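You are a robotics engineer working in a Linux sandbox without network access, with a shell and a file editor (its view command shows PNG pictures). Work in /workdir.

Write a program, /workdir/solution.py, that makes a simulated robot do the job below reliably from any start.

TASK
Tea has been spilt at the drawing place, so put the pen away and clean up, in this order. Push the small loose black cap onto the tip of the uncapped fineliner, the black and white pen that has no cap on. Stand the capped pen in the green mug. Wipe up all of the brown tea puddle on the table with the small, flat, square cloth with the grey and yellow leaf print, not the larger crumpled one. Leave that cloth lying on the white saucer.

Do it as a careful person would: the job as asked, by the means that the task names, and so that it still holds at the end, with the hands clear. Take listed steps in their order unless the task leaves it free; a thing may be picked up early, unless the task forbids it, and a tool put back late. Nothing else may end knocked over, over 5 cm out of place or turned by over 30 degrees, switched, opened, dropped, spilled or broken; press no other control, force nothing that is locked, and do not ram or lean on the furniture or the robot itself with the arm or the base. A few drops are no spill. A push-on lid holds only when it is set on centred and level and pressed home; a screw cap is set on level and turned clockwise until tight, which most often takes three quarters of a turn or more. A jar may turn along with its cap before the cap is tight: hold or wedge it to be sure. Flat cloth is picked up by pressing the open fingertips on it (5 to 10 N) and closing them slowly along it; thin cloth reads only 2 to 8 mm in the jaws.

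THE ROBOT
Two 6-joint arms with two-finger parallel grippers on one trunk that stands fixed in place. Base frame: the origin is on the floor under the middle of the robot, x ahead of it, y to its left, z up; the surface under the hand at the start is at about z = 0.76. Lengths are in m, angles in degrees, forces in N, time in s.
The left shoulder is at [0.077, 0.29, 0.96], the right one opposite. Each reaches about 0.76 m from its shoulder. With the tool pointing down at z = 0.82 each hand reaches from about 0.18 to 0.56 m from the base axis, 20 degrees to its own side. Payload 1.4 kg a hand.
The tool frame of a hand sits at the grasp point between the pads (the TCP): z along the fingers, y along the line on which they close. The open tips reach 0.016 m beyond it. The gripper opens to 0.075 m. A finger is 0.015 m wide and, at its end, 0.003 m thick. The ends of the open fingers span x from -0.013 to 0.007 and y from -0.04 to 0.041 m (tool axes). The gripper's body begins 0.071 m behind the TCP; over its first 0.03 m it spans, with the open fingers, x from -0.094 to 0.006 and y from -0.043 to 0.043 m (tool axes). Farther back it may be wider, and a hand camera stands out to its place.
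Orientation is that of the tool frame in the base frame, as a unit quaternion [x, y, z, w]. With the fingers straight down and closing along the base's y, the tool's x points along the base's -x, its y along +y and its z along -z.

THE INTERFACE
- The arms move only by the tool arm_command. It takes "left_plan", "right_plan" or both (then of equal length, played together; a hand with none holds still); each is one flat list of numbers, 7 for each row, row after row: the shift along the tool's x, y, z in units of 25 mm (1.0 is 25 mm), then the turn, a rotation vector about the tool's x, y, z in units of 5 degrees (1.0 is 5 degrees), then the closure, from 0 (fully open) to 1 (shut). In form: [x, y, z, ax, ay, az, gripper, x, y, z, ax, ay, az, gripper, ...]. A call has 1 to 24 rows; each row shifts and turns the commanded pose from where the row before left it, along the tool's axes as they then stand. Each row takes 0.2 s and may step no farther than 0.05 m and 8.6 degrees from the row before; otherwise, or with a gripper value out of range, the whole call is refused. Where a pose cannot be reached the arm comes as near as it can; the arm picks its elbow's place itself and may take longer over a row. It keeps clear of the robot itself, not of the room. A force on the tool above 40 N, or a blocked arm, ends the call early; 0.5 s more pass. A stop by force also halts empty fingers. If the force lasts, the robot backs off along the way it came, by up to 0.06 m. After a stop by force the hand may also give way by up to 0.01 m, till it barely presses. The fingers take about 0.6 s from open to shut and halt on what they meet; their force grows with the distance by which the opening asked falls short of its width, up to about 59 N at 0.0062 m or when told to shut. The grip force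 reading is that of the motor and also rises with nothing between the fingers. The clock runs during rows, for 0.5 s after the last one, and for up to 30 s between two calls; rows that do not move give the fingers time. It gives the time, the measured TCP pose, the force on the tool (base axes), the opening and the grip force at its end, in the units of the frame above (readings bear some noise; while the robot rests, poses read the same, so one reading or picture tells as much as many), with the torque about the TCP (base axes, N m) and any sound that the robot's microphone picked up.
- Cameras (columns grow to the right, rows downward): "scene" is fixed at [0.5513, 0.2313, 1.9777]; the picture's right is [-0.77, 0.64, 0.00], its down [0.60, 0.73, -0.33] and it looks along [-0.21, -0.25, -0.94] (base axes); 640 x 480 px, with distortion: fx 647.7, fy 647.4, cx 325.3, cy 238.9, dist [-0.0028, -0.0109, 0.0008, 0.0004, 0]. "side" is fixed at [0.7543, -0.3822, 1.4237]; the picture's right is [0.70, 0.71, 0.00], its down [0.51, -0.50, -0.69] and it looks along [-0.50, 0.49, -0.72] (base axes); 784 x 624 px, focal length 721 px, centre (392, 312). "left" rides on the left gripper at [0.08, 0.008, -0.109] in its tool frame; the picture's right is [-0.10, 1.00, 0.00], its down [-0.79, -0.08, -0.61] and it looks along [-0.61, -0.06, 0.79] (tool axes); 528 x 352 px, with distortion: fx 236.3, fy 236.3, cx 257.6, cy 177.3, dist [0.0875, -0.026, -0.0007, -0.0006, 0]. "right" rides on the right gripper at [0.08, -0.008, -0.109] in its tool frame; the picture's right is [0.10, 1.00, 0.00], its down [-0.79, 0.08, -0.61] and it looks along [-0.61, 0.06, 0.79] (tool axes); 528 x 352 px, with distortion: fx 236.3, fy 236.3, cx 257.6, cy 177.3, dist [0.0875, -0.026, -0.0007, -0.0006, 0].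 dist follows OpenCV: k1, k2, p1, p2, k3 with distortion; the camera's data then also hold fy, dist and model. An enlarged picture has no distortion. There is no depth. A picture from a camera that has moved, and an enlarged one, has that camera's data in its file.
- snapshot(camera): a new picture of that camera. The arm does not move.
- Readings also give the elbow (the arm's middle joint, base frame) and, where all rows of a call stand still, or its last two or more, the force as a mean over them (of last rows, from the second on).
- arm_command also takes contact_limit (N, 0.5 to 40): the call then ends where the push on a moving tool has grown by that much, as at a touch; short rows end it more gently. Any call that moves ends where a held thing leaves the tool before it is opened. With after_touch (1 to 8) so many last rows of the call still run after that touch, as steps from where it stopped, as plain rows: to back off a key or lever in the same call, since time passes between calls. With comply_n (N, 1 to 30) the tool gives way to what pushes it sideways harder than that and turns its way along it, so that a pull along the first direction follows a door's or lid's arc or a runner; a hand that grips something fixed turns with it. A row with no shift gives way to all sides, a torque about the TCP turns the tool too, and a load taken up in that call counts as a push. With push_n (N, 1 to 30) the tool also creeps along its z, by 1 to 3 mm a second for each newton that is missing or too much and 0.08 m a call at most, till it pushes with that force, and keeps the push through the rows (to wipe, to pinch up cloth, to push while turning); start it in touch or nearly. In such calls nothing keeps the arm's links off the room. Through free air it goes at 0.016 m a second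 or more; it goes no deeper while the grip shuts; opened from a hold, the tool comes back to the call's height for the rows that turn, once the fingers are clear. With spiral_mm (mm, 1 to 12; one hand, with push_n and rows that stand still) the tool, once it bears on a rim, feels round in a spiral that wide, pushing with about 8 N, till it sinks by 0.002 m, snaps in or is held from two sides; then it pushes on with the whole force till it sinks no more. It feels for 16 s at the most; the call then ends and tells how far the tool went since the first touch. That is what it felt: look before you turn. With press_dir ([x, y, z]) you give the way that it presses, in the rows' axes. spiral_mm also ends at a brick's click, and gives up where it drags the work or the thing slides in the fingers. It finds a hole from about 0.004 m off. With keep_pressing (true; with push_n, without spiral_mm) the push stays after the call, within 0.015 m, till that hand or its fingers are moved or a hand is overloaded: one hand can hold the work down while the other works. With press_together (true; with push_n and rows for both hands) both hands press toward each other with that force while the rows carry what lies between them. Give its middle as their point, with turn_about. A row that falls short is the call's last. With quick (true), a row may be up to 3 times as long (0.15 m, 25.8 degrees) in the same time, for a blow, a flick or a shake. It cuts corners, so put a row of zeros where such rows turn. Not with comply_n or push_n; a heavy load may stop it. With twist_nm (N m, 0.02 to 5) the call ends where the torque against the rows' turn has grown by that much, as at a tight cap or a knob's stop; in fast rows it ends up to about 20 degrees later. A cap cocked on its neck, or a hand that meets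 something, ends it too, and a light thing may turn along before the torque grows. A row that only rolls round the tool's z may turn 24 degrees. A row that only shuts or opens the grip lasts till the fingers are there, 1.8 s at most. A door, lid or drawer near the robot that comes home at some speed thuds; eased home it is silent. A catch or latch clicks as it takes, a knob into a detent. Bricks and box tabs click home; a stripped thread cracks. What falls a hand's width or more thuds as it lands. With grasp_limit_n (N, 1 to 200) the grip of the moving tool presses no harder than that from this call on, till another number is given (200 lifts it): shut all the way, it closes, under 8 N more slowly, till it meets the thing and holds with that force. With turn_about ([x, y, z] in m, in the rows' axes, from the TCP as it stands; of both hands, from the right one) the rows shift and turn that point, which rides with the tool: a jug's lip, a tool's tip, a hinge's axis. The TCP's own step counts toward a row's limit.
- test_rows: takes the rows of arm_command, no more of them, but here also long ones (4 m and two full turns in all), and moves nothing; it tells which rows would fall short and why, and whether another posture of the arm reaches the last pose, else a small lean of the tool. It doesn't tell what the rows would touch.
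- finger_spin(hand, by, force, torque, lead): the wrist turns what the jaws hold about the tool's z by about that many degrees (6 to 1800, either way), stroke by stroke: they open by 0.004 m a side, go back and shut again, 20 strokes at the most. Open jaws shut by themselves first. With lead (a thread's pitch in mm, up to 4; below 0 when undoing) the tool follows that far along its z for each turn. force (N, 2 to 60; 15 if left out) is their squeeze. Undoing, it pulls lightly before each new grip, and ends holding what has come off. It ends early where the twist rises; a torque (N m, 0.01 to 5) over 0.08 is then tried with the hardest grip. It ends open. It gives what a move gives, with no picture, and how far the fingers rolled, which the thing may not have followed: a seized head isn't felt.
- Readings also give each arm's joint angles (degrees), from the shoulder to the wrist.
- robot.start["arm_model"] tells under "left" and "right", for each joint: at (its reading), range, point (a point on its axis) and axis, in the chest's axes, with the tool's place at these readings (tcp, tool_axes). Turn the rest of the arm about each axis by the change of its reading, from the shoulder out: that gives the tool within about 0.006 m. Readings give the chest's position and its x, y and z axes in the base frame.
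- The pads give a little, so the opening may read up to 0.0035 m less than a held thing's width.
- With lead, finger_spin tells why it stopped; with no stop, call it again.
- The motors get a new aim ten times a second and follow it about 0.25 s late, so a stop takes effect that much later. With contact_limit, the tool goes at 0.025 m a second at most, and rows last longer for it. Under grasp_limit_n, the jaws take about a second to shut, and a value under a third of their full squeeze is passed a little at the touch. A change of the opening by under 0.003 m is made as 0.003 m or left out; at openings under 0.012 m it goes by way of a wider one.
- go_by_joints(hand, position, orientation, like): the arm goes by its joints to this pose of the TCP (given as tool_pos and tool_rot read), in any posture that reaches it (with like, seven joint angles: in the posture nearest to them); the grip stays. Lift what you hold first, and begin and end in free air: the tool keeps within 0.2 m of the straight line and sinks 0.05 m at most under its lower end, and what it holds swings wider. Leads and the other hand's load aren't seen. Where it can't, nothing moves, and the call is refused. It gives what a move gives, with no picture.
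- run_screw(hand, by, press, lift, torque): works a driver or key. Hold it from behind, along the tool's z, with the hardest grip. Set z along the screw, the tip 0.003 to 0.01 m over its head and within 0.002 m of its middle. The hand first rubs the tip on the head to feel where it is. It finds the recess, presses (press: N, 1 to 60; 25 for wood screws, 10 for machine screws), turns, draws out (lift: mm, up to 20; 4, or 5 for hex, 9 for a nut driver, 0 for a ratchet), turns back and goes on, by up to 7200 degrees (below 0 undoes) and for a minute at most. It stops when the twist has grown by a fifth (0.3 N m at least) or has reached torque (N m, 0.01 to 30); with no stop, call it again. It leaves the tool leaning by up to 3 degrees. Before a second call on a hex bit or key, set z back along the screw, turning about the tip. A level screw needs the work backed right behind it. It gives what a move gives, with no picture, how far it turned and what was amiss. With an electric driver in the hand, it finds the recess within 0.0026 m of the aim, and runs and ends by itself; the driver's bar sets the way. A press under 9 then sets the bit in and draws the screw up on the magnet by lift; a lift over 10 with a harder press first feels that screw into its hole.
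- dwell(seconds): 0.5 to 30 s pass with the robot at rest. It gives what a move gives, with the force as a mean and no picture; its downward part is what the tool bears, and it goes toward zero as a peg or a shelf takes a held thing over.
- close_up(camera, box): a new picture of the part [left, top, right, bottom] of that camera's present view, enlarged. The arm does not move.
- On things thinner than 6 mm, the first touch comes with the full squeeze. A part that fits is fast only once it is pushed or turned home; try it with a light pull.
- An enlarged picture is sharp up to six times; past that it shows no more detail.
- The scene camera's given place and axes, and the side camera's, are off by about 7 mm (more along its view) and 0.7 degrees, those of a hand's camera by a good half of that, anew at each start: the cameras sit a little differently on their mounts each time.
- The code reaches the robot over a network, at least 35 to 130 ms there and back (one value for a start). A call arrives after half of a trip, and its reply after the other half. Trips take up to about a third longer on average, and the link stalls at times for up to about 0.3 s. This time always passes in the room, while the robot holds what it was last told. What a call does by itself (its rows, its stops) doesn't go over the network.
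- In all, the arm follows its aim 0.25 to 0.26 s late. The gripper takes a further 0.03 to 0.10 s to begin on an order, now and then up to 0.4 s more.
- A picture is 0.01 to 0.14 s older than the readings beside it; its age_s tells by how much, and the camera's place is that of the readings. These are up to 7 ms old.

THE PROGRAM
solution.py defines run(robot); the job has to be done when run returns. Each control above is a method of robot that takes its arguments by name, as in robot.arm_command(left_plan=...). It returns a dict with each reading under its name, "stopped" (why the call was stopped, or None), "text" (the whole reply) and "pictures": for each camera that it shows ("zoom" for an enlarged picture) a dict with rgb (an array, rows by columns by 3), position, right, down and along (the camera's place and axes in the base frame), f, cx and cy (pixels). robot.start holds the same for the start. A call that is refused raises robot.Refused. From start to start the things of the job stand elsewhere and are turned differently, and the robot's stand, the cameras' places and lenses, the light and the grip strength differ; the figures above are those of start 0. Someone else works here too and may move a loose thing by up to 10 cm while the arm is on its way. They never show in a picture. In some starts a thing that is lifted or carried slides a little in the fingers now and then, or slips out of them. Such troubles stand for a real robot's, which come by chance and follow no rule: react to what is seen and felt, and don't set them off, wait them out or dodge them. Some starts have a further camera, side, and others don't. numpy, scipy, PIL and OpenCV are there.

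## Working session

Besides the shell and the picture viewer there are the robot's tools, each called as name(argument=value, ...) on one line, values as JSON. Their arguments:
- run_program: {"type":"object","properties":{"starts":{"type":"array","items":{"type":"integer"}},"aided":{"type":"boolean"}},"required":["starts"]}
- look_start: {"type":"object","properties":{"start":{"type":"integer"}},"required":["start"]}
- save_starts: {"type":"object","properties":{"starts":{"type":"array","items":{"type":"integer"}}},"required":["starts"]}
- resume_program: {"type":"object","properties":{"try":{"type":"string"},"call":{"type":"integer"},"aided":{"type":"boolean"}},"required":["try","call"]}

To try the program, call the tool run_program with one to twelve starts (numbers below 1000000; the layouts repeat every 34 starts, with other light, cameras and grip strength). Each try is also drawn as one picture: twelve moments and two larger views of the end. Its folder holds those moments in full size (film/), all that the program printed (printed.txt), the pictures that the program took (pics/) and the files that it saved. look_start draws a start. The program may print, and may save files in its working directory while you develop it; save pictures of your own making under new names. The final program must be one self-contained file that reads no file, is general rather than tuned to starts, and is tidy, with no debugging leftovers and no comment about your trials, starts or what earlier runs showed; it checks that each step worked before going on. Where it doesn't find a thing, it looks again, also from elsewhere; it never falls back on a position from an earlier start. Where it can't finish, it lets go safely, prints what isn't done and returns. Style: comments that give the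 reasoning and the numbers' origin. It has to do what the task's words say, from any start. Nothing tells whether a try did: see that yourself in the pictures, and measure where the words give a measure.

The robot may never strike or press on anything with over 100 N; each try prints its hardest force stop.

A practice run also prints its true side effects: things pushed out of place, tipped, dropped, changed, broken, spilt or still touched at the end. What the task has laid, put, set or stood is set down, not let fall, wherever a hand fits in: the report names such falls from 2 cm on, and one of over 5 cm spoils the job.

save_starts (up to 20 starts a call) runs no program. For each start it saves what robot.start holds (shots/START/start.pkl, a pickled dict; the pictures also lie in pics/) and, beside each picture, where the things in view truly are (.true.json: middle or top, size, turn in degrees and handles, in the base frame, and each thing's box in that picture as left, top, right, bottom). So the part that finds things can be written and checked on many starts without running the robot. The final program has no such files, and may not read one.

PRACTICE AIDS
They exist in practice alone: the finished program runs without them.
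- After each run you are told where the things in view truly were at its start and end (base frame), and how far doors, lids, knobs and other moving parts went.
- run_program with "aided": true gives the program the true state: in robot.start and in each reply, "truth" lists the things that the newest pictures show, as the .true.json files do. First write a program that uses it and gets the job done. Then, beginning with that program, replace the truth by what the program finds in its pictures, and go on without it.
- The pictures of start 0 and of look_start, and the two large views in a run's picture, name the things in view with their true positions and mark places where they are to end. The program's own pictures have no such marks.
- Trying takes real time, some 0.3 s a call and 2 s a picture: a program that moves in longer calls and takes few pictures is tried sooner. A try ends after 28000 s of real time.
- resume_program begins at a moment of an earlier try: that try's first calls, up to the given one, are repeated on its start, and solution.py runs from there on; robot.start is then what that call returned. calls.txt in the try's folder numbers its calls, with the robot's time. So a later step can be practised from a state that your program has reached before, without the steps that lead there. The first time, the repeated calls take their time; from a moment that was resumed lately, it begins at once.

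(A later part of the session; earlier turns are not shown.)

```bash
cd /workdir && cat src/d_find.py
```

```text
# ---------------------------------------------------------------------------------- finding things

def stripe(heading, half_length, half_width, step):
    """A square stencil that is 1 on a stripe along `heading` through its middle."""
    x, y = np.mgrid[-54:55, -54:55] * step
    along = np.abs(x * np.cos(heading) + y * np.sin(heading))
    across = np.abs(y * np.cos(heading) - x * np.sin(heading))
    return ramp(np.minimum(half_length - along, half_width - across), -step / 2, step / 2)


def cover(feature, stencil):
    """The mean of a feature under the stencil, for each place of the stencil."""
    return cv2.filter2D(feature, -1, stencil / stencil.sum(), borderType=cv2.BORDER_CONSTANT)


def best_place(score):
    place = np.unravel_index(np.argmax(score), score.shape)
    return float(score[place]), place


def find_long_rod(view, area, outline, length):
    """A pen lying on the table: a dull stripe with wood on both sides.  Its label may face down."""
    plan = Plan(view, area, ROD_RADIUS, 0.0015)
    dull = plan.dullness()
    wood = (1 - dull) * plan.seen
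    best = (0.0, None, None)
    for heading in np.radians(np.arange(0, 180, 4)):
        def part(half_length, half_width):
            return stripe(heading, half_length, half_width, plan.step)
        flanks = part(length / 2 + 0.01, 0.013) - part(length / 2 + 0.003, 0.007)
        score, place = best_place(cover(dull, part(length / 2 - 0.006, 0.003)) * cover(wood, flanks) ** 2)
        if score > best[0]:
            best = (score, place, heading)
    score, place, heading = best
    DEBUG['pen'] = score
    if score < 0.4:
        return None
    rod = Rod(on_table(plan.xy(*place), ROD_RADIUS) + level(heading) * length / 2, level(heading), length)
    fits = [outline.fit_on_table(way, [view], 0.002) for way in (rod, rod.reversed())]
    DEBUG['ways'] = [round(float(f[1]), 2) for f in fits]
    rod, contrast = max(fits, key=lambda fit: fit[1])
    return rod if contrast > SEEN else None


def find_pen(view, area=WORK_AREA):
    return find_long_rod(view, area, WHOLE_PEN, PEN_LENGTH)


def find_capped_pen(view, area=WORK_AREA):
    return find_long_rod(view, area, CAPPED_PEN, CAPPED_LENGTH)


def find_cap(view, area=WORK_AREA):
    """The cap, standing or lying on the table: a dull spot of its outline with wood all round."""
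    plan = Plan(view, area, ROD_RADIUS)
    dull = morph(plan.dullness() > 0.5, cv2.MORPH_OPEN, 7)
    lighter = plan.light - plan.wood_level(plan.light)
    other = morph(plan.redness < 0.6 * plan.wood_level(plan.redness), cv2.MORPH_OPEN, 3) | dull
    best = (SEEN, None)
    for spot in blobs(dull, 55):
        if spot.sum() > 750 or np.median(lighter[spot]) > 0.4:
            continue
        crowded = other[morph(spot, cv2.MORPH_DILATE, 25) & ~morph(spot, cv2.MORPH_DILATE, 11)].mean()
        if crowded > 0.25:
            continue
        rows, columns = np.nonzero(spot)
        ray = on_table(plan.xy(rows.mean(), columns.mean()), ROD_RADIUS) - view.position
        longest = np.linalg.eigh(np.cov(rows, columns))[1][:, 1]
        for height, axis in ((CAP_LENGTH / 2, -UP), (ROD_RADIUS, np.append(longest, 0.0))):
            middle = view.position + ray * (TABLE_Z + height - view.position[2]) / ray[2]
            cap, contrast = WHOLE_CAP.fit_on_table(Rod(middle + axis * CAP_LENGTH / 2, axis, CAP_LENGTH),
                                                   [view], 0.001)
            DEBUG.setdefault('caps', []).append((round(float(contrast - crowded), 2), cap.middle.round(3), cap, DEBUG['fit']))
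            if contrast - crowded > best[0]:
                best = (contrast - crowded, cap)
    return best[1]


def ring(inner, outer, step):
    reach = int(outer / step) + 2
    radius = np.hypot(*np.mgrid[-reach:reach + 1, -reach:reach + 1]) * step
    return ramp(np.minimum(radius - inner, outer - radius), -step / 2, step / 2)


def greenness(plan):
    """1 on the mug's glaze; leaves and stalks are yellower."""
    return ramp(-plan.redness, 0.15, 0.4) * ramp(plan.yellowness, 0.1, 0.3) * plan.seen


Mug = collections.namedtuple("Mug", "foot handle")      # the middle of its foot, and its handle's direction


def handle_of(view, foot):
    """Toward the green that shows beside the mug's body; if none does, the handle is behind that."""
    plan = Plan(view, area_round(foot, 0.1), MUG_HEIGHT / 2)
    rays = plan.points - view.position
    heights = np.linspace(-MUG_HEIGHT / 2, MUG_HEIGHT / 2, 9)[:, None, None, None]
    passing = np.linalg.norm((plan.points + rays / rays[..., 2:] * heights - foot)[..., :2], axis=-1).min(axis=0)
    beside = (greenness(plan) > 0.5) & (passing > MUG_RADIUS + 0.004) & (passing < 2.1 * MUG_RADIUS)
    toward = plan.points[beside].mean(axis=0) - foot if beside.sum() > 30 else foot - view.position
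    return level(heading_of(toward))


def find_mug(view, area=WORK_AREA):
    """At the rim's height the mug's pale inside shows as a disc, with green beside it."""
    plan = Plan(view, area, MUG_HEIGHT)
    green = greenness(plan)
    pale = ramp(np.abs(plan.redness), 0.3, 0.18) * ramp(plan.warmth, 0.6, 0.4) * plan.seen
    pale *= ramp(plan.light - plan.wood_level(plan.light), -0.5, -0.2)
    near_green = ramp(cover(green, ring(MUG_RADIUS - 0.002, MUG_RADIUS + 0.03, plan.step)), 0.005, 0.04)
    edge = (cover(pale, ring(MUG_RADIUS - 0.008, MUG_RADIUS - 0.003, plan.step))
            - cover(pale, ring(MUG_RADIUS, MUG_RADIUS + 0.005, plan.step)))
    score, place = best_place(edge * near_green * cover(pale, ring(-1, MUG_RADIUS - 0.004, plan.step)))
    DEBUG['mug'] = score
    foot = on_table(plan.xy(*place))
    return Mug(foot, handle_of(view, foot)) if score > 0.3 else None


def pen_in_mug(view, foot):
    """Whether something long and black shows against the mug's pale inside."""
    plan = Plan(view, area_round(foot, MUG_RADIUS), MUG_HEIGHT)
    inside = (np.linalg.norm(plan.points[..., :2] - foot[:2], axis=2) < MUG_RADIUS - 0.004) & plan.seen
    black = morph(inside & (plan.light < np.percentile(plan.light[inside], 70) - 0.9), cv2.MORPH_OPEN, 3)
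    DEBUG['in mug'] = int(black.sum())
    return 40 < black.sum() < 0.3 * inside.sum()


def find_saucer(view, area=WORK_AREA):
    """The middle of the saucer's foot: a white disc whose edge is round nearly all the way."""
    plan = Plan(view, area, SAUCER_HEIGHT, 0.0015)
    white = plan.whiteness()
    edge = (cover(white, ring(SAUCER_RADIUS - 0.006, SAUCER_RADIUS - 0.001, plan.step))
            - cover(white, ring(SAUCER_RADIUS + 0.001, SAUCER_RADIUS + 0.006, plan.step)))
    score, place = best_place(edge * cover(white, ring(-1, SAUCER_RADIUS - 0.004, plan.step)))
    DEBUG['saucer'] = score
    return on_table(plan.xy(*place)) if score > 0.55 else None


def find_cloth(view, area=WORK_AREA):
    """The table's points under the leaf print: a small patch of busy grey and white with yellow."""
    plan = Plan(view, area, CLOTH_HEIGHT)
    odd = (plan.redness < 0.5 * plan.wood_level(plan.redness, 0.05)) & plan.seen
    core = morph(morph(odd, cv2.MORPH_CLOSE, 3), cv2.MORPH_ERODE, 5)
    light = blur(plan.light, 0.7)
    busy = np.sqrt(blur_within((light - blur_within(light, core, 3)) ** 2, core, 4))
    yellow = (plan.yellowness - 1.5 * plan.redness > 0.15) & (plan.light > plan.wood_level(plan.light) + 0.2)
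    for patch in blobs(morph(morph((busy > 0.085) & core, cv2.MORPH_CLOSE, 9), cv2.MORPH_OPEN, 15), 700):
        whole = morph(patch, cv2.MORPH_DILATE, 17) & morph(odd, cv2.MORPH_OPEN, 13)
        DEBUG.setdefault('cloths', []).append((int(whole.sum()), round(float(yellow[patch].mean()), 2), round(float(busy[patch].mean()), 2)))
        if whole.sum() * plan.step ** 2 < 2.5 * CLOTH_SIDE ** 2 and 0.02 < yellow[patch].mean() < 0.4:
            return plan.points[whole]
    return None


def teaness(plan):
    """Higher where tea lies: the wood shows through it darker, and more olive than in a shadow."""
    return plan.yellowness - 1.8 * plan.redness - 0.25 * plan.light


def find_puddle(view, area=WORK_AREA):
    """The table's points under the puddle: tea-like within a disc, and bare wood round that."""
    plan = Plan(view, area)
    tea, wood = teaness(plan), plan.wood.astype(np.float32)
    tea = np.clip(tea - plan.wood_level(tea, 0.08), -0.2, 0.2) * wood
    inner, outer = ring(-1, 0.028, plan.step), ring(0.05, 0.065, plan.step)
    inside, around = (cover(tea, stencil) / (cover(wood, stencil) + 0.05) for stencil in (inner, outer))
    brown = ramp(plan.redness / plan.wood_level(plan.redness, 0.08), 0.6, 0.8) * wood
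    likely = ramp(cover(brown, inner), 0.3, 0.7) * ramp(cover(brown, ring(0.03, 0.065, plan.step)), 0.6, 0.9)
    score, place = best_place((inside - around) * likely)
    DEBUG['puddle'] = score
    if score < 0.07:
        return None
    near = np.linalg.norm(plan.points - plan.points[place], axis=2)
    wet = (blur(tea, 1.5) > (inside[place] + around[place]) / 2) | ~plan.wood & (near < 0.035)
    parts = blobs(morph(wet & (near < 0.065), cv2.MORPH_OPEN, 7), 300)
    return plan.points[max(parts, key=lambda part: np.sum(near[part] < 0.028))] if parts else None


def tea_left(before, after, puddle):
    """The points of the puddle that look in the later view as they did before it was wiped."""
    plans = [Plan(view, area_round(puddle.mean(axis=0), 0.09)) for view in (before, after)]
    was_wet = np.zeros(plans[0].seen.shape, bool)
    was_wet[tuple(np.round(plans[0].index(puddle)).astype(int).T)] = True
    change = blur(teaness(plans[0]) - teaness(plans[1]), 1.2)
    dry = plans[0].wood & plans[1].wood & ~morph(was_wet, cv2.MORPH_DILATE, 15)
    change -= np.median(change[dry])
    DEBUG['tea'] = (change, was_wet)
    still_wet = morph(was_wet, cv2.MORPH_ERODE, 5) & (change < max(0.4 * np.percentile(change[was_wet], 75), 0.04))
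    return plans[0].points[morph(still_wet & plans[1].wood, cv2.MORPH_OPEN, 5)]


FINDERS = {"pen": find_pen, "cap": find_cap, "capped pen": find_capped_pen, "mug": find_mug,
           "saucer": find_saucer, "cloth": find_cloth, "puddle": find_puddle}
```

```bash
cd /workdir && cat src/f_arms.py src/g_eyes.py
```

```text
# ---------------------------------------------------------------------------------- arms

class Arm:
    """Kinematics of one arm in the frame of its readings; all methods take stacks of postures."""

    JOINTS = [0, 1, 3, 4, 5, 6]         # the third of the seven readings is no joint on this arm
    STIFFNESS = np.array([80, 80, 80, 10, 10, 10])      # N m per radian, from pushes on the table

    def __init__(self, model, chest):
        self.home = np.radians(model["at"])[self.JOINTS]
        self.low, self.high = np.radians(model["range"])[self.JOINTS].T
        self.points = apply(chest, np.array(model["point"])[self.JOINTS])
        self.axes = unit(np.array(model["axis"])[self.JOINTS] @ chest[:3, :3].T)
        tool_axes = Rotation.from_matrix(np.transpose(model["tool_axes"])).as_matrix()
        self.tool = chest @ pose_of(tool_axes, model["tcp"])

    def chain(self, joints):
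        """The tool's pose, and a point and the direction of each joint's axis."""
        moved, points, axes = pose_of(np.eye(3), 0.0), [], []
        for k, (point, axis) in enumerate(zip(self.points, self.axes)):
            rotation = turn(np.multiply.outer(joints[..., k] - self.home[k], axis))
            moved = moved @ pose_of(rotation, point - rotation @ point)
            points.append(moved[..., :3, :3] @ point + moved[..., :3, 3])
            axes.append(moved[..., :3, :3] @ axis)
        return moved @ self.tool, np.stack(points, axis=-2), np.stack(axes, axis=-2)

    def pose(self, joints):
        return self.chain(joints)[0]

    def pose_and_jacobian(self, joints):
        pose, points, axes = self.chain(joints)
        columns = np.concatenate([np.cross(axes, pose[..., None, :3, 3] - points), axes], axis=-1)
        return pose, np.swapaxes(columns, -1, -2)

    def solve(self, target, guess):
        """Joints for the target, and how far they miss it (a radian counts as 0.2 m)."""
        scale = np.array([1, 1, 1, 0.2, 0.2, 0.2])
        joints = np.broadcast_to(guess, target.shape[:-2] + (6,))
        for _ in range(30):
            pose, jacobian = self.pose_and_jacobian(joints)
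            error, jacobian = twist(pose, target) * scale, jacobian * scale[:, None]
            if np.abs(error).max() < 1e-5:
                break
            across = np.swapaxes(jacobian, -1, -2)
            step = (across @ np.linalg.solve(jacobian @ across + 1e-5 * np.eye(6), error[..., None]))[..., 0]
            step *= np.minimum(1, 0.5 / (np.abs(step).max(axis=-1, keepdims=True) + 1e-9))
            joints = np.clip(joints + step, self.low, self.high)
        return joints, np.linalg.norm(error, axis=-1)

    def margin(self, joints):
        return np.minimum(joints - self.low, self.high - joints).min(axis=-1)

    def give(self, joints, tool_point, force):
        """How far past a posture the soft joints must be sent to exert a force at that point."""
        pose, jacobian = self.pose_and_jacobian(joints)
        torque = np.cross(pose[..., :3, :3] @ tool_point, force)
        wrench = np.concatenate([np.broadcast_to(force, torque.shape), torque], axis=-1)
        return np.sum(jacobian * wrench[..., None], axis=-2) / self.STIFFNESS


class Misreading:
    """What lies between an arm's reading and its true pose on the map, learnt from sightings.

    A Gaussian process: the map's own offset and the joints' zero errors stay the same, while the
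    joints' sag changes smoothly with the posture, and their play differs from one stop to the next.
    """

    MAP = np.array([0.012, 0.012, 0.004, 0.01, 0.01, 0.012]) ** 2
    ZEROS = np.radians([0.7, 1.5, 1.5, 1.5, 1.0, 1.0]) ** 2
    SAG = np.radians([0.2, 0.6, 0.6, 0.6, 0.4, 0.4]) ** 2
    SAG_SCALE = np.radians([150, 35, 35, 45, 45, 120])
    PLAY = np.array([0.0007] * 3 + [0.003] * 3) ** 2

    def __init__(self, arm):
        self.arm, self.postures, self.errors, self.weights = arm, np.zeros((0, 6)), [], np.zeros(0)

    def covariance(self, first, second):
        def levers(postures):
            pose, jacobian = self.arm.pose_and_jacobian(postures)
            of_map = np.tile(np.eye(6), (len(postures), 1, 1))
            of_map[:, :3, 3:] = np.cross(pose[:, None, :3, 3] - on_table((0.42, 0.0)), np.eye(3))
            return np.concatenate([jacobian, of_map], axis=2)
        apart = np.sum(((first[:, None] - second) / self.SAG_SCALE) ** 2, axis=2, keepdims=True)
        variances = np.concatenate([self.ZEROS + self.SAG * np.exp(-apart / 2),
                                    self.MAP + 0 * apart], axis=2)
        blocks = np.einsum("aik,abk,bjk->aibj", levers(first), variances, levers(second))
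        return blocks.reshape(6 * len(first), 6 * len(second))

    def learn(self, joints, true_pose):
        self.postures = np.vstack([self.postures, joints])
        self.errors.append(twist(self.arm.pose(joints), true_pose))
        play = np.tile(self.PLAY, (len(self.errors), 1))
        play[-1] /= 9                   # the newest sighting shows how the play lies now
        covariance = self.covariance(self.postures, self.postures) + np.diag(play.ravel())
        self.weights = np.linalg.solve(covariance, np.ravel(self.errors))

    def at(self, joints):
        return self.covariance(joints[None], self.postures) @ self.weights if self.errors else np.zeros(6)


class Hand:
    """One arm with its gripper and camera.  Poses given to it and by it are true ones, on the map."""

    # Friction holds each joint this far behind its command (measured from small steps).
    DEAD_BAND = np.radians([0.17, 0.62, 0.37, 0.25, 0.22, 0.25])

    def __init__(self, rig, name):
        start = rig.robot.start
        self.rig, self.name = rig, name
        self.arm = Arm(start["arm_model"][name],
                       pose_of(np.transpose(start["chest axes"]), start["chest position"]))
        self.shoulder = self.arm.points[0]
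        self.misreading = Misreading(self.arm)
        self.read(start)
        self.command = self.joints.copy()           # the posture that the rows have asked for
        self.closure = 0.0
        self.holds, self.load = None, None          # the name of what it holds, and that in tool axes
        # The camera in the tool's frame: as it is given, and as it truly sits.
        self.given_mount = np.linalg.inv(self.arm.pose(self.joints)) @ View(start["pictures"][name]).pose
        self.mount = self.given_mount.copy()

    def read(self, reply):
        def value(key):
            return np.array(reply[self.name + "_" + key], float)
        # The tool's place is read more finely than the joints' angles are, so solve for these.
        reading = pose_of(Rotation.from_quat(value("tool_rot")).as_matrix(), value("tool_pos"))
        self.joints = self.arm.solve(reading, np.radians(value("joint angles"))[Arm.JOINTS])[0]
        self.opening = float(value("opening"))

    @property
    def pose(self):
        return twisted(self.arm.pose(self.joints), self.misreading.at(self.joints))

    @property
    def rod(self):
        """What the hand holds, on the map."""
        return self.load.moved(self.pose)

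    def bearing(self, point):
        return heading_of(point - self.shoulder)

    def joints_for(self, targets):
        """The posture for a pose, or the postures for a stack of poses that lie near each other."""
        joints = self.arm.home
        for _ in range(3):
            error = self.misreading.at(joints.reshape(-1, 6).mean(axis=0))
            joints, miss = self.arm.solve(twisted(targets, -error), joints)
        if miss.max() > 0.005:
            raise Trouble(f"the {self.name} hand cannot reach that far")
        return joints

    def paced(self, postures, step):
        """The way through the postures in rows of at most `step`, short at first and last: less swaying."""
        way = np.vstack([self.joints, postures])
        poses = self.arm.pose(way)
        change = twist(poses[:-1], poses[1:])
        rows = np.cumsum(np.maximum(np.linalg.norm(change[:, :3], axis=1) / step,
                                    np.linalg.norm(change[:, 3:], axis=1) / min(4 * step, 0.12)) + 1e-6)
        count = np.arange(1 + np.ceil(rows[-1]))
        parts = np.cumsum(np.minimum(np.minimum(count + 0.6, count[::-1] + 0.3), 1))
        return interp1d(np.append(0, rows / rows[-1]), way, axis=0)(parts / parts[-1])

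    def led(self, postures):
        """Commands that lead each joint by its friction, so that it follows the postures closely."""
        lead = np.clip(self.command - self.joints, -self.DEAD_BAND, self.DEAD_BAND)
        commands = []
        for before, posture in zip(np.vstack([self.joints, postures]), postures):
            going = np.clip((posture - before) / np.radians(0.15), -1, 1)
            lead = lead + np.abs(going) * (np.sign(going) * self.DEAD_BAND - lead)
            commands.append(posture + lead)
        return np.array(commands)

    def rows(self, commands, closures):
        poses = self.arm.pose(np.vstack([self.command, commands]))
        steps = np.linalg.inv(poses[:-1]) @ poses[1:]
        self.command, self.closure = commands[-1], closures[-1]
        return np.column_stack([steps[:, :3, 3] / 0.025, np.degrees(rotvec_of(steps[:, :3, :3])) / 5,
                                closures]).ravel().tolist()

    def follow(self, postures, step=0.035):
        self.rig.play({self: self.led(self.paced(postures, step))})

    def go(self, target, step=0.035, within=None):
        """Move straight to the target; then, if asked, correct the pose to `within` that."""
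        goal, start = self.joints_for(target), self.arm.pose(self.joints)
        parts = np.linspace(0, 1, 9)[1:]
        by_joints = self.joints + parts[:, None] * (goal - self.joints)
        straight, miss = self.arm.solve(between(start, self.arm.pose(goal), parts), by_joints)
        self.follow(straight if miss.max() < 0.002 else by_joints, step)
        if within:
            self.settle(goal, within)

    def settle(self, goal, within):
        """Small steps toward the posture.  Each lands about a millimetre off, so try a few."""
        owed = 0.0
        for _ in range(6):
            change = twist(self.arm.pose(self.joints), self.arm.pose(goal))
            if np.linalg.norm(change * [1, 1, 1, 0.05, 0.05, 0.05]) < within:
                break
            error = np.clip(goal - self.joints, -0.03, 0.03)
            lead = self.DEAD_BAND * np.clip(error / np.radians([0.3, 0.15, 0.3, 0.4, 0.4, 0.4]), -1, 1)
            self.rig.play({self: np.linspace(self.command, goal + lead + owed, 3)[1:]})
            owed = owed + 0.4 * error

    def fingers(self, opening, rows=1, **options):
        """Open or shut the fingers, by even steps over so many rows."""
        self.rig.play({self: np.tile(self.command, (rows, 1))}, 1 - opening / FULL_OPENING, **options)

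    def release(self, opening, rows=3):
        self.holds = self.load = None
        self.fingers(opening, rows)


class Rig:
    """Both hands, and the one way by which they are moved."""

    def __init__(self, robot):
        self.robot = robot
        self.left, self.right = self.hands = Hand(self, "left"), Hand(self, "right")
        self.heard = ""

    def other(self, hand):
        return self.right if hand is self.left else self.left

    def play(self, paths, closure=None, **options):
        """Send commanded postures, equally many for each hand.  Trouble if that is cut short."""
        paths = self.fine_enough(paths)
        count = len(next(iter(paths.values())))
        closures = {hand: np.linspace(hand.closure, hand.closure if closure is None else closure, count + 1)[1:]
                    for hand in paths}
        for first in range(0, count, 24):
            part = slice(first, first + 24)
            reply = self.robot.arm_command(**options, **{
                hand.name + "_plan": hand.rows(path[part], closures[hand][part]) for hand, path in paths.items()})
            self.heard += str(reply.get("heard") or "")
            for hand in self.hands:
                hand.read(reply)
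                if reply["stopped"] and hand in paths:      # the robot has set its own aim
                    hand.command = hand.joints.copy()
            for hand in self.hands:
                if hand.holds and hand.opening < EMPTY:
                    name, hand.holds, hand.load = hand.holds, None, None
                    raise Trouble(f"the {name} slipped out of the {hand.name} hand")
            if reply["stopped"]:
                raise Trouble(f"a move was stopped: {reply['stopped']}")

    @staticmethod
    def fine_enough(paths):
        """Split rows that would step farther than the 0.05 m and 8.6 degrees allowed."""
        starts = {hand: np.vstack([hand.command, path]) for hand, path in paths.items()}
        parts = 1
        for hand, postures in starts.items():
            poses = hand.arm.pose(postures)
            change = twist(poses[:-1], poses[1:])
            sizes = np.maximum(np.linalg.norm(change[:, :3], axis=1) / 0.046,
                               np.linalg.norm(change[:, 3:], axis=1) / np.radians(8.2))
            parts = np.maximum(parts, np.ceil(sizes).astype(int))
        return {hand: np.vstack([np.linspace(a, b, n + 1)[1:] for a, b, n in zip(p, p[1:], parts)])
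                for hand, p in starts.items()}


# ---------------------------------------------------------------------------------- cameras

def own_gripper(view):
    """The dark grey part of a hand camera's picture that hangs together with its lower edge."""
    smooth = blur(view.rgb.astype(np.float32), 1.5)
    dark = (smooth.max(axis=2) < 85) & (np.ptp(smooth, axis=2) < 22)
    dark[int(0.8 * len(dark)):] = True
    labels = cv2.connectedComponents(morph(dark, cv2.MORPH_OPEN, 3).astype(np.uint8))[1]
    return morph(labels == labels[-1, labels.shape[1] // 2], cv2.MORPH_DILATE, 7)


def camera_shift(view, opening):
    """How far a hand's camera sits from its given place: the shift that lays the fingers' outlines
    on edges of the picture.  The view's pose is that in the tool's frame."""
    parts = (np.arange(9)[:, None, None] + 0.5) / 9
    points, normals = [], []
    for side in (-1, 1):
        corners = (FINGER_OUTLINE + [0.0, opening / 2, 0.0]) * [1, side, 1]
        points.append((corners[:-1] + parts * np.diff(corners, axis=0)).reshape(-1, 3))
        along = unit(np.diff(view.project(corners), axis=0)) * side
        normals.append(np.tile(along[:, ::-1] * [1, -1], (len(parts), 1)))
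    points, normals = np.vstack(points), np.vstack(normals)
    red = blur(np.log(view.rgb[..., 0].astype(np.float32) + 15), 0.9)
    slopes = np.gradient(red)[::-1]
    best = np.zeros(3)
    for step, count in ((0.0012, 10), (0.0004, 3), (0.00013, 3)):
        shifts = best + step * np.array(list(itertools.product(range(-count, count + 1), repeat=3)))
        pixels = np.moveaxis(view.project(points - shifts[:, None]), -1, 0)[::-1]
        slope = np.stack([map_coordinates(s, pixels, order=1) for s in slopes], axis=-1)
        fit = np.sum(slope * normals, axis=-1) / np.sqrt(np.sum(slope ** 2, axis=-1) + 0.15 ** 2)
        best = shifts[np.argmax(fit.mean(axis=1))]
    return best


class Eyes:
    """Takes pictures and gives them with their camera's true pose on the map."""

    def __init__(self, rig):
        self.rig, self.robot = rig, rig.robot
        self.first = {name: View(picture) for name, picture in self.robot.start["pictures"].items()}
        self.map = None
        self.shifts = {hand: [] for hand in rig.hands}
        for hand in rig.hands:
            self.calibrate(hand, copy.copy(self.first[hand.name]))

    def calibrate(self, hand, view):
        view.pose = hand.given_mount
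        self.shifts[hand].append(camera_shift(view, hand.opening))
        hand.mount = shifted(hand.given_mount, np.median(self.shifts[hand], axis=0))
        view.pose = hand.pose @ hand.mount

    def camera(self, name):
        """A camera as it stands now, to work out where things will show in it."""
        view = copy.copy(self.first[name])
        for hand in self.rig.hands:
            if hand.name == name:
                view.pose = hand.pose @ hand.mount
        return view

    def whole(self, name):
        view = View(self.robot.snapshot(camera=name)["pictures"][name])
        view.pose = self.camera(name).pose
        return view

    def enlarged(self, name, middle, times):
        """The part of a camera's picture round the pixel `middle`."""
        camera = self.camera(name)
        half = camera.size / times / 2
        middle = np.clip(middle, half, camera.size - half)
        box = [int(round(edge)) for edge in np.append(middle - half, middle + half)]
        view = View(self.robot.close_up(camera=name, box=box)["pictures"]["zoom"])
        view.pose = camera.pose
        return view

    def close(self, name, point, reach):
        """An enlarged picture that shows what lies within `reach` of the point."""
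        camera = self.camera(name)
        times = np.clip(camera.size[1] * camera.pixel_size(point) / (2 * reach), 1.05, 6)
        return self.enlarged(name, camera.project(point), times)

    def survey(self, area=WORK_AREA, detail=0.0009):
        """One large scene picture of the area, put together from enlarged ones."""
        whole = self.whole("scene")
        corners = [on_table((x, y), z) for x in area[:2] for y in area[2:] for z in (0.0, MUG_HEIGHT)]
        times = np.clip(whole.pixel_size(np.mean(corners, axis=0)) / detail, 1.05, 6)
        pixels = whole.project(corners)
        low, high = np.maximum(pixels.min(axis=0), 0), np.minimum(pixels.max(axis=0), whole.size)
        outline = cv2.convexHull(pixels.astype(np.float32))
        large = copy.copy(whole)
        large.dist, large.focal, large.centre = np.zeros(5), whole.focal * times, (whole.centre - low) * times
        columns, rows = np.meshgrid(*(np.arange(n) for n in ((high - low) * times).astype(int)))
        rays = np.dstack([(np.dstack([columns, rows]) - large.centre) / large.focal, np.ones(rows.shape)])
        points = apply(whole.pose, rays)
        coarse, _ = whole.sample(points)
        large.rgb = coarse.copy()
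        tile = whole.size / times
        counts = np.ceil((high - low) / (tile - 4)).astype(int)
        for place in itertools.product(*map(range, counts)):
            middle = low + (np.array(place) + 0.5) * (high - low) / counts
            if cv2.pointPolygonTest(outline, tuple(middle), True) > -0.2 * tile[1]:
                fine, seen = self.enlarged("scene", middle, times).sample(points)
                gain = np.median((coarse[seen] + 1) / (fine[seen] + 1), axis=0)     # exposure varies
                large.rgb[seen] = fine[seen] * gain
        return large

    def look(self, hand):
        """A picture of the hand's camera; the hand learns from it where it truly is."""
        view = self.whole(hand.name)
        if hand.opening > 0.07 and len(self.shifts[hand]) < 3:
            self.calibrate(hand, view)
        view.hidden = own_gripper(view)
        view.located = self.map.locate(view)
        if view.located:
            hand.misreading.learn(hand.joints, view.pose @ np.linalg.inv(hand.mount))
        return view
```

```bash
cd /workdir && cat src/h_room.py
```

```text
# ---------------------------------------------------------------------------------- room to move

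FINGERTIP = np.array([0.004, 0.0, 0.016])       # in the tool's frame: what touches the table first
HOVER = 0.06                                    # a hand arrives this far above its work
TILT = np.radians(13)                           # the pen enters its cap at this slant

# Spheres (tool x, y, z, radius) that cover the hand.  For the fingers, y is a share of the opening.
FINGER_SPHERES = np.array([(-0.002, 0.5, 0.008, 0.009), (-0.008, 0.5, -0.008, 0.016), (-0.022, 0.35, -0.035, 0.026)])
GRIPPER_SPHERES = np.array([(x, y, -0.07, 0.02) for x in (-0.078, -0.044, -0.01) for y in (-0.028, 0, 0.028)]
                           + [(-0.06, 0, -0.05, 0.022), (-0.043, 0, -0.11, 0.033), (-0.043, 0, -0.15, 0.035),
                              (0.02, 0, -0.12, 0.01), (0.05, 0, -0.12, 0.012), (0.08, 0, -0.12, 0.02)])
SHOULDER_PLATE = np.array([(0.06, 0.0, 0.84), (0.125, 0.5, 0.033)])     # middle and half sizes


class Body:
    """Spheres round a hand, its load and its arm, for a stack of postures."""

    def __init__(self, hand, joints, opening=None, loaded=True):
        error = hand.misreading.at(hand.joints)
        poses, points, _ = hand.arm.chain(joints)
        self.hand, self.poses, self.margin = hand, twisted(poses, error), hand.arm.margin(joints)
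        opening = hand.opening if opening is None else opening
        fingers = FINGER_SPHERES[:, None] * [[1, -opening, 1, 1], [1, opening, 1, 1]]
        tips = [fingers[0], fingers[1]]
        if loaded and hand.load:
            tips.append(np.column_stack([hand.load.at(np.linspace(0, hand.load.length, 6)),
                                         np.full(6, hand.load.radius)]))
        spheres = np.vstack(tips + [fingers[2], GRIPPER_SPHERES])
        shoulder, elbow, wrist, wrist_end = np.moveaxis(points[..., 1:5, :] + error[:3], -2, 0)
        links = np.stack([wrist_end, *np.linspace(wrist, elbow, 6), *np.linspace(elbow, shoulder, 5)[1:3]], axis=-2)
        self.centres = np.concatenate([apply(self.poses[..., None, :, :], spheres[:, :3]), links], axis=-2)
        self.radii = np.append(spheres[:, 3], np.full(links.shape[-2], 0.045))
        self.heights = self.centres[..., 2] - TABLE_Z - self.radii
        self.rest = slice(sum(map(len, tips)), None)        # the spheres that have no business at the table

    @classmethod
    def at(cls, hand, poses, **options):
        """The same for tool poses; those out of reach get a margin below zero."""
        joints, miss = hand.arm.solve(twisted(poses, -hand.misreading.at(hand.joints)), hand.arm.home)
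        body = cls(hand, joints, **options)
        body.margin = np.where(miss < 0.001, body.margin, -20 * miss)
        return body

    def gap_to(self, other):
        apart = np.linalg.norm(self.centres[..., :, None, :] - other.centres[..., None, :, :], axis=-1)
        return (apart - self.radii[:, None] - other.radii).min(axis=(-2, -1))

    def gap_to_post(self, foot, radius, height):
        beside = np.linalg.norm(self.centres[..., :2] - foot[:2], axis=-1) - radius
        above = self.centres[..., 2] - TABLE_Z - height
        outside = np.hypot(np.maximum(beside, 0), np.maximum(above, 0))
        return (outside + np.minimum(np.maximum(beside, above), 0) - self.radii).min(axis=-1)

    def gap_to_sight(self, point, camera, spheres=slice(None)):
        """How clear of this body the line of sight from a point to a camera is."""
        ray = unit(camera - point)[..., None, :]
        offsets = self.centres - point[..., None, :]
        along = np.maximum(np.sum(offsets * ray, axis=-1, keepdims=True), 0)
        return (np.linalg.norm(offsets - along * ray, axis=-1) - self.radii)[..., spheres].min(axis=-1)


def search(limits, rate, count=400):
    """Rate random tries within the limits, and narrow the search round the best.

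    `rate` gives two lists of marks: for what must be, and for what should be.  A mark is 0 at the
    limit and 1 where there is enough.  Gives the best try and its worst mark of the first kind.
    """
    low, high = np.transpose(limits)
    random = np.random.default_rng(0)
    tries = random.uniform(low, high, (count, len(low)))
    for narrowing in (0.12, 0.06, 0.03, 0.0):
        must, should = (np.array([np.reshape(mark, (len(tries), -1)).min(axis=1) for mark in marks])
                        for marks in rate(tries))
        order = np.argsort(np.sum(6 * np.maximum(1 - must, 0) ** 2, axis=0) + np.sum(np.clip(1 - should, 0, 2) ** 2, axis=0))
        DEBUG['marks'] = (must[:, order[0]].round(2), should[:, order[0]].round(2), tries[order[0]])
        elite = tries[order[:10]]
        drawn = np.repeat(elite, count // 30, axis=0)
        tries = np.vstack([elite, np.clip(drawn + random.normal(0, narrowing * (high - low), drawn.shape), low, high)])
    return elite[0], must[:, order[0]].min()


def holding(load, front, heading, rise, roll):
    """Tool poses that put a held rod's front there, pointing that way and rolled about its axis."""
    axis, side = rising(heading, rise), level(heading + np.pi / 2)
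    across = side * np.cos(roll)[..., None] + np.cross(axis, side) * np.sin(roll)[..., None]
    return placed(basis(axis, across) @ basis(load.axis, np.array([0.0, 1.0, 0.0])).T, load.front, front)


class Room:
    """Knows what the hands must keep clear of, and chooses poses and ways that do."""

    # Whatever else is on the table is taken to be low on this side of the job's things, or they
    # would be out of reach, and of any height beyond them.
    CLUTTER = 0.06
    ENOUGH = 0.2        # a plan with a worse mark than this is not carried out

    def __init__(self, rig, eyes):
        self.rig, self.eyes = rig, eyes
        self.places = {}                # by name: where each thing was last seen
        self.far = WORK_AREA[1]         # how far ahead the job's things lie

    def posts(self):
        """Upright cylinders (name, foot, radius, height) round the things that stand up."""
        mug, saucer, cap, stood = (self.places.get(name) for name in ("mug", "saucer", "cap", "stood pen"))
        if mug is not None:
            yield "mug", mug.foot, MUG_RADIUS, MUG_HEIGHT
            for reach in (0.05, 0.065):
                yield "mug", mug.foot + reach * mug.handle, 0.012, MUG_HEIGHT - 0.01
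            if stood is not None:
                yield "mug", mug.foot + MUG_RADIUS * stood, 0.025, MUG_HEIGHT + 0.03
        if saucer is not None:
            yield "saucer", saucer, SAUCER_RADIUS, SAUCER_HEIGHT
        if cap is not None and cap.stands:
            yield "cap", cap.front, 2 * ROD_RADIUS, CAP_LENGTH

    def marks(self, body, but=None, other=None):
        """Marks for reach and for the gaps to table, robot and things; and two for the gaps to clutter."""
        other = other or Body(self.rig.other(body.hand), self.rig.other(body.hand).joints)
        outside = np.maximum(np.abs(body.centres - SHOULDER_PLATE[0]) - SHOULDER_PLATE[1], 0)
        gaps = [body.heights[..., body.rest].min(axis=-1), (np.linalg.norm(outside, axis=-1) - body.radii).min(axis=-1),
                body.gap_to(other)]
        gaps += [body.gap_to_post(*post) for name, *post in self.posts() if name != but]
        bare = self.eyes.map.bare_under(body.centres)
        low = np.maximum(bare - body.radii, body.heights - self.CLUTTER)[..., body.rest]
        tall = np.maximum(bare, self.far - body.centres[..., 0]) - body.radii
        return [body.margin / np.radians(20), np.min(gaps, axis=0) / 0.025], [1 + low / 0.06, 0.7 + tall / 0.08]

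    def over_bare_wood(self, hand, poses):
        """A mark for what lies under the load, should it slip out."""
        ends = hand.load.at(np.array([0, 0.5, 1]) * hand.load.length)
        return self.eyes.map.bare_under(apply(poses[..., None, :, :], ends)).mean(axis=-1) / 0.06

    def travel(self, hand, target, but=None):
        """Go to the target by a way that is clear, short and low: a bulge on the straight way in joints."""
        goal = hand.joints_for(target)
        parts = np.linspace(0, 1, 17)[1:-1, None]

        def way(bulge):
            return hand.joints + parts * (goal - hand.joints) + np.sin(np.pi * parts) ** 0.7 * bulge[..., None, :]

        def rate(tries):
            body = Body(hand, way(tries))
            (reach, gap), should = self.marks(body, but)
            lowest = body.heights.min(axis=-1)
            should += [np.minimum(gap, 1).mean(axis=1), 1 - np.linalg.norm(tries, axis=1) / 1.5]
            if hand.load:
                should += [np.minimum(self.over_bare_wood(hand, body.poses), 1).mean(axis=1), 1.2 - lowest / 0.3]
            return [3 * reach, gap, lowest / 0.03], should
        bulge, mark = search(np.multiply.outer([0.35, 0.45, 0.45, 0.5, 0.3, 0.3], [-1, 1]), rate, 200)
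        if mark < -0.3:
            raise Trouble(f"the {hand.name} hand finds no clear way")
        hand.follow(np.vstack([way(bulge), goal]))

    def axes_for(self, hand, spots, headings, leans=(10, 42), rolls=(0, 0), liked=None, but=None, **options):
        """Tool axes with which the fingertips can be at all the spots and above them, and their mark."""
        spots = np.vstack([spots, spots + HOVER * UP])

        def axes(tries):
            heading, lean, roll = np.transpose(tries)
            return turn(level(heading) * np.radians(roll)[..., None]) @ pointing_down(heading, lean)

        def rate(tries):
            must, should = self.marks(Body.at(hand, placed(axes(tries)[:, None], FINGERTIP, spots), **options), but)
            should += list(1 - np.abs(tries - [np.mean(headings), 20, 0]).T / [[8], [40], [40]])
            return must, should + ([liked(tries[:, 0])] if liked else [])
        best, mark = search([headings, leans, rolls], rate, 150)
        return axes(best), mark

    def aside(self, hand, point):
        """A pose in which a loaded hand waits low over bare wood.  It leaves what lies round the
        point in the scene camera's sight, and room for the other hand to work there."""
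        camera, other = self.eyes.camera("scene").position, self.rig.other(hand)
        worker = Body.at(other, placed(pointing_down(other.bearing(point), 25), FINGERTIP, point))

        def poses(tries):
            x, y, height, heading, lean = np.transpose(tries)
            return pose_of(pointing_down(heading, lean), np.stack([x, y, TABLE_Z + height], axis=-1))

        def rate(tries):
            body = Body.at(hand, poses(tries))
            must, should = self.marks(body)
            lowest = body.heights.min(axis=-1)
            should += [self.over_bare_wood(hand, body.poses), 1.2 - lowest / 0.2, body.gap_to(worker) / 0.04,
                       np.min([body.gap_to_sight(spot, camera) for spot in circle(point, 0.05, 6)], axis=0) / 0.03,
                       1 - np.linalg.norm(body.poses[:, :3, 3] - hand.pose[:3, 3], axis=1) / 0.6]
            return must + [lowest / 0.035], should
        return poses(search([(0.25, self.far - 0.07), (-0.42, 0.36), (0.05, 0.2), (-2.0, 2.0), (0, 45)], rate, 2000)[0])

    def meeting(self, pen_hand, cap_hand):
        """Poses in which the hands hold the pen's tip before the cap's mouth, and their mark.

        The cap hand's camera and the scene camera have to see that from clearly different sides,
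        against bare wood.
        """
        scene = self.eyes.camera("scene").position

        def pen_poses(tries, depth=0.0, tilt=0.0):
            heading, rise, roll, _ = np.transpose(tries)[3:]
            return holding(pen_hand.load, tries[..., :3] + depth * rising(heading, rise), heading, rise + tilt, roll)

        def cap_poses(tries):
            heading, rise, _, roll = np.transpose(tries)[3:]
            return holding(cap_hand.load, tries[..., :3], heading + np.pi, -rise, roll)

        def rate(tries):
            mouth, axis = tries[:, :3], rising(tries[:, 3], tries[:, 4])
            cap = Body.at(cap_hand, cap_poses(tries), loaded=False)
            entering, home = (Body.at(pen_hand, poses, loaded=False)
                              for poses in (pen_poses(tries, tilt=TILT), pen_poses(tries, depth=PEN_SHOULDER)))
            must, should = self.marks(cap)
            for pen in (entering, home):
                must += self.marks(pen, other=cap)[0] + [pen.heights / 0.03]
            eye = (cap.poses @ cap_hand.mount)[:, :3, 3]
            planes = [np.cross(unit(camera - mouth), axis) for camera in (eye, scene)]
            should += [np.linalg.norm(np.cross(*planes), axis=1) / 0.6, -unit(mouth - eye)[:, 2] / 0.6]
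            for point in (mouth + 0.012 * axis, mouth - 0.04 * axis):
                should += [body.gap_to_sight(point, scene, body.rest) / 0.015 for body in (entering, cap)]
                should += [self.eyes.map.bare_behind(point, camera) / 0.025 for camera in (eye, scene)]
            return must, should
        best, mark = search([(0.30, 0.48), (-0.10, 0.12), (TABLE_Z + 0.07, TABLE_Z + 0.13),
                             *np.radians([(-115, -40), (5, 40), (-60, 60), (-150, 150)])], rate, 1500)
        return pen_poses(best), cap_poses(best), mark

    def into_mug(self, hand, away_from):
        """Poses with the pen's foot over the mug and on its floor, and their mark.

        The pen is set down leaning, as it will come to rest, so that it has little left to topple.
        """
        mug = self.places["mug"].foot

        def poses(tries):
            heading, slant, roll = np.transpose(tries)
            return [holding(hand.load, foot, heading, slant - np.pi / 2, roll)
                    for foot in (mug + (MUG_HEIGHT + 0.03) * UP, mug + MUG_FLOOR * UP + 0.014 * level(heading))]

        def rate(tries):
            over, inside = poses(tries)
            must, should = self.marks(Body.at(hand, over))
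            must += [1.5 * mark for mark in self.marks(Body.at(hand, inside, opening=0.04, loaded=False))[0]]
            return must, should + [tries[:, 1] / np.radians(20), 0.7 + 0.3 * level(tries[:, 0]) @ unit(away_from - mug)]
        best, mark = search(np.radians([(-180, 180), (8, 20), (-180, 180)]), rate, 1000)
        return *poses(best), mark

    def onto_table(self, hand, near, heading):
        """A pose that sets the load down on bare wood: a cap that stood upright again, all else flat."""
        upright = hand.holds == "cap" and hand.load.axis[2] > 0.8

        def poses(tries):
            x, y, way, rise, roll = np.transpose(tries)
            front = np.stack([x, y, TABLE_Z + hand.load.radius * np.cos(rise)], axis=-1)
            return holding(hand.load, front + level(way) * np.cos(rise)[..., None] * hand.load.length / 2, way, rise, roll)

        def rate(tries):
            body = Body.at(hand, poses(tries))
            must, should = self.marks(body)
            must += [self.over_bare_wood(hand, body.poses), 1 + body.heights[:, :2] / 0.01]
            should += [1 - np.linalg.norm(tries[:, :2] - near[:2], axis=1) / 0.3, 1 + (not upright) * tries[:, 3] / 0.3,
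                       0.5 + 0.5 * np.cos(tries[:, 2] - heading)]
            return must, should
        rises = (-90, -90) if upright else (-25, 0)
        return poses(search([(0.28, 0.55), (-0.3, 0.3), *np.radians([(-180, 180), rises, (-180, 180)])], rate, 3000)[0])
```

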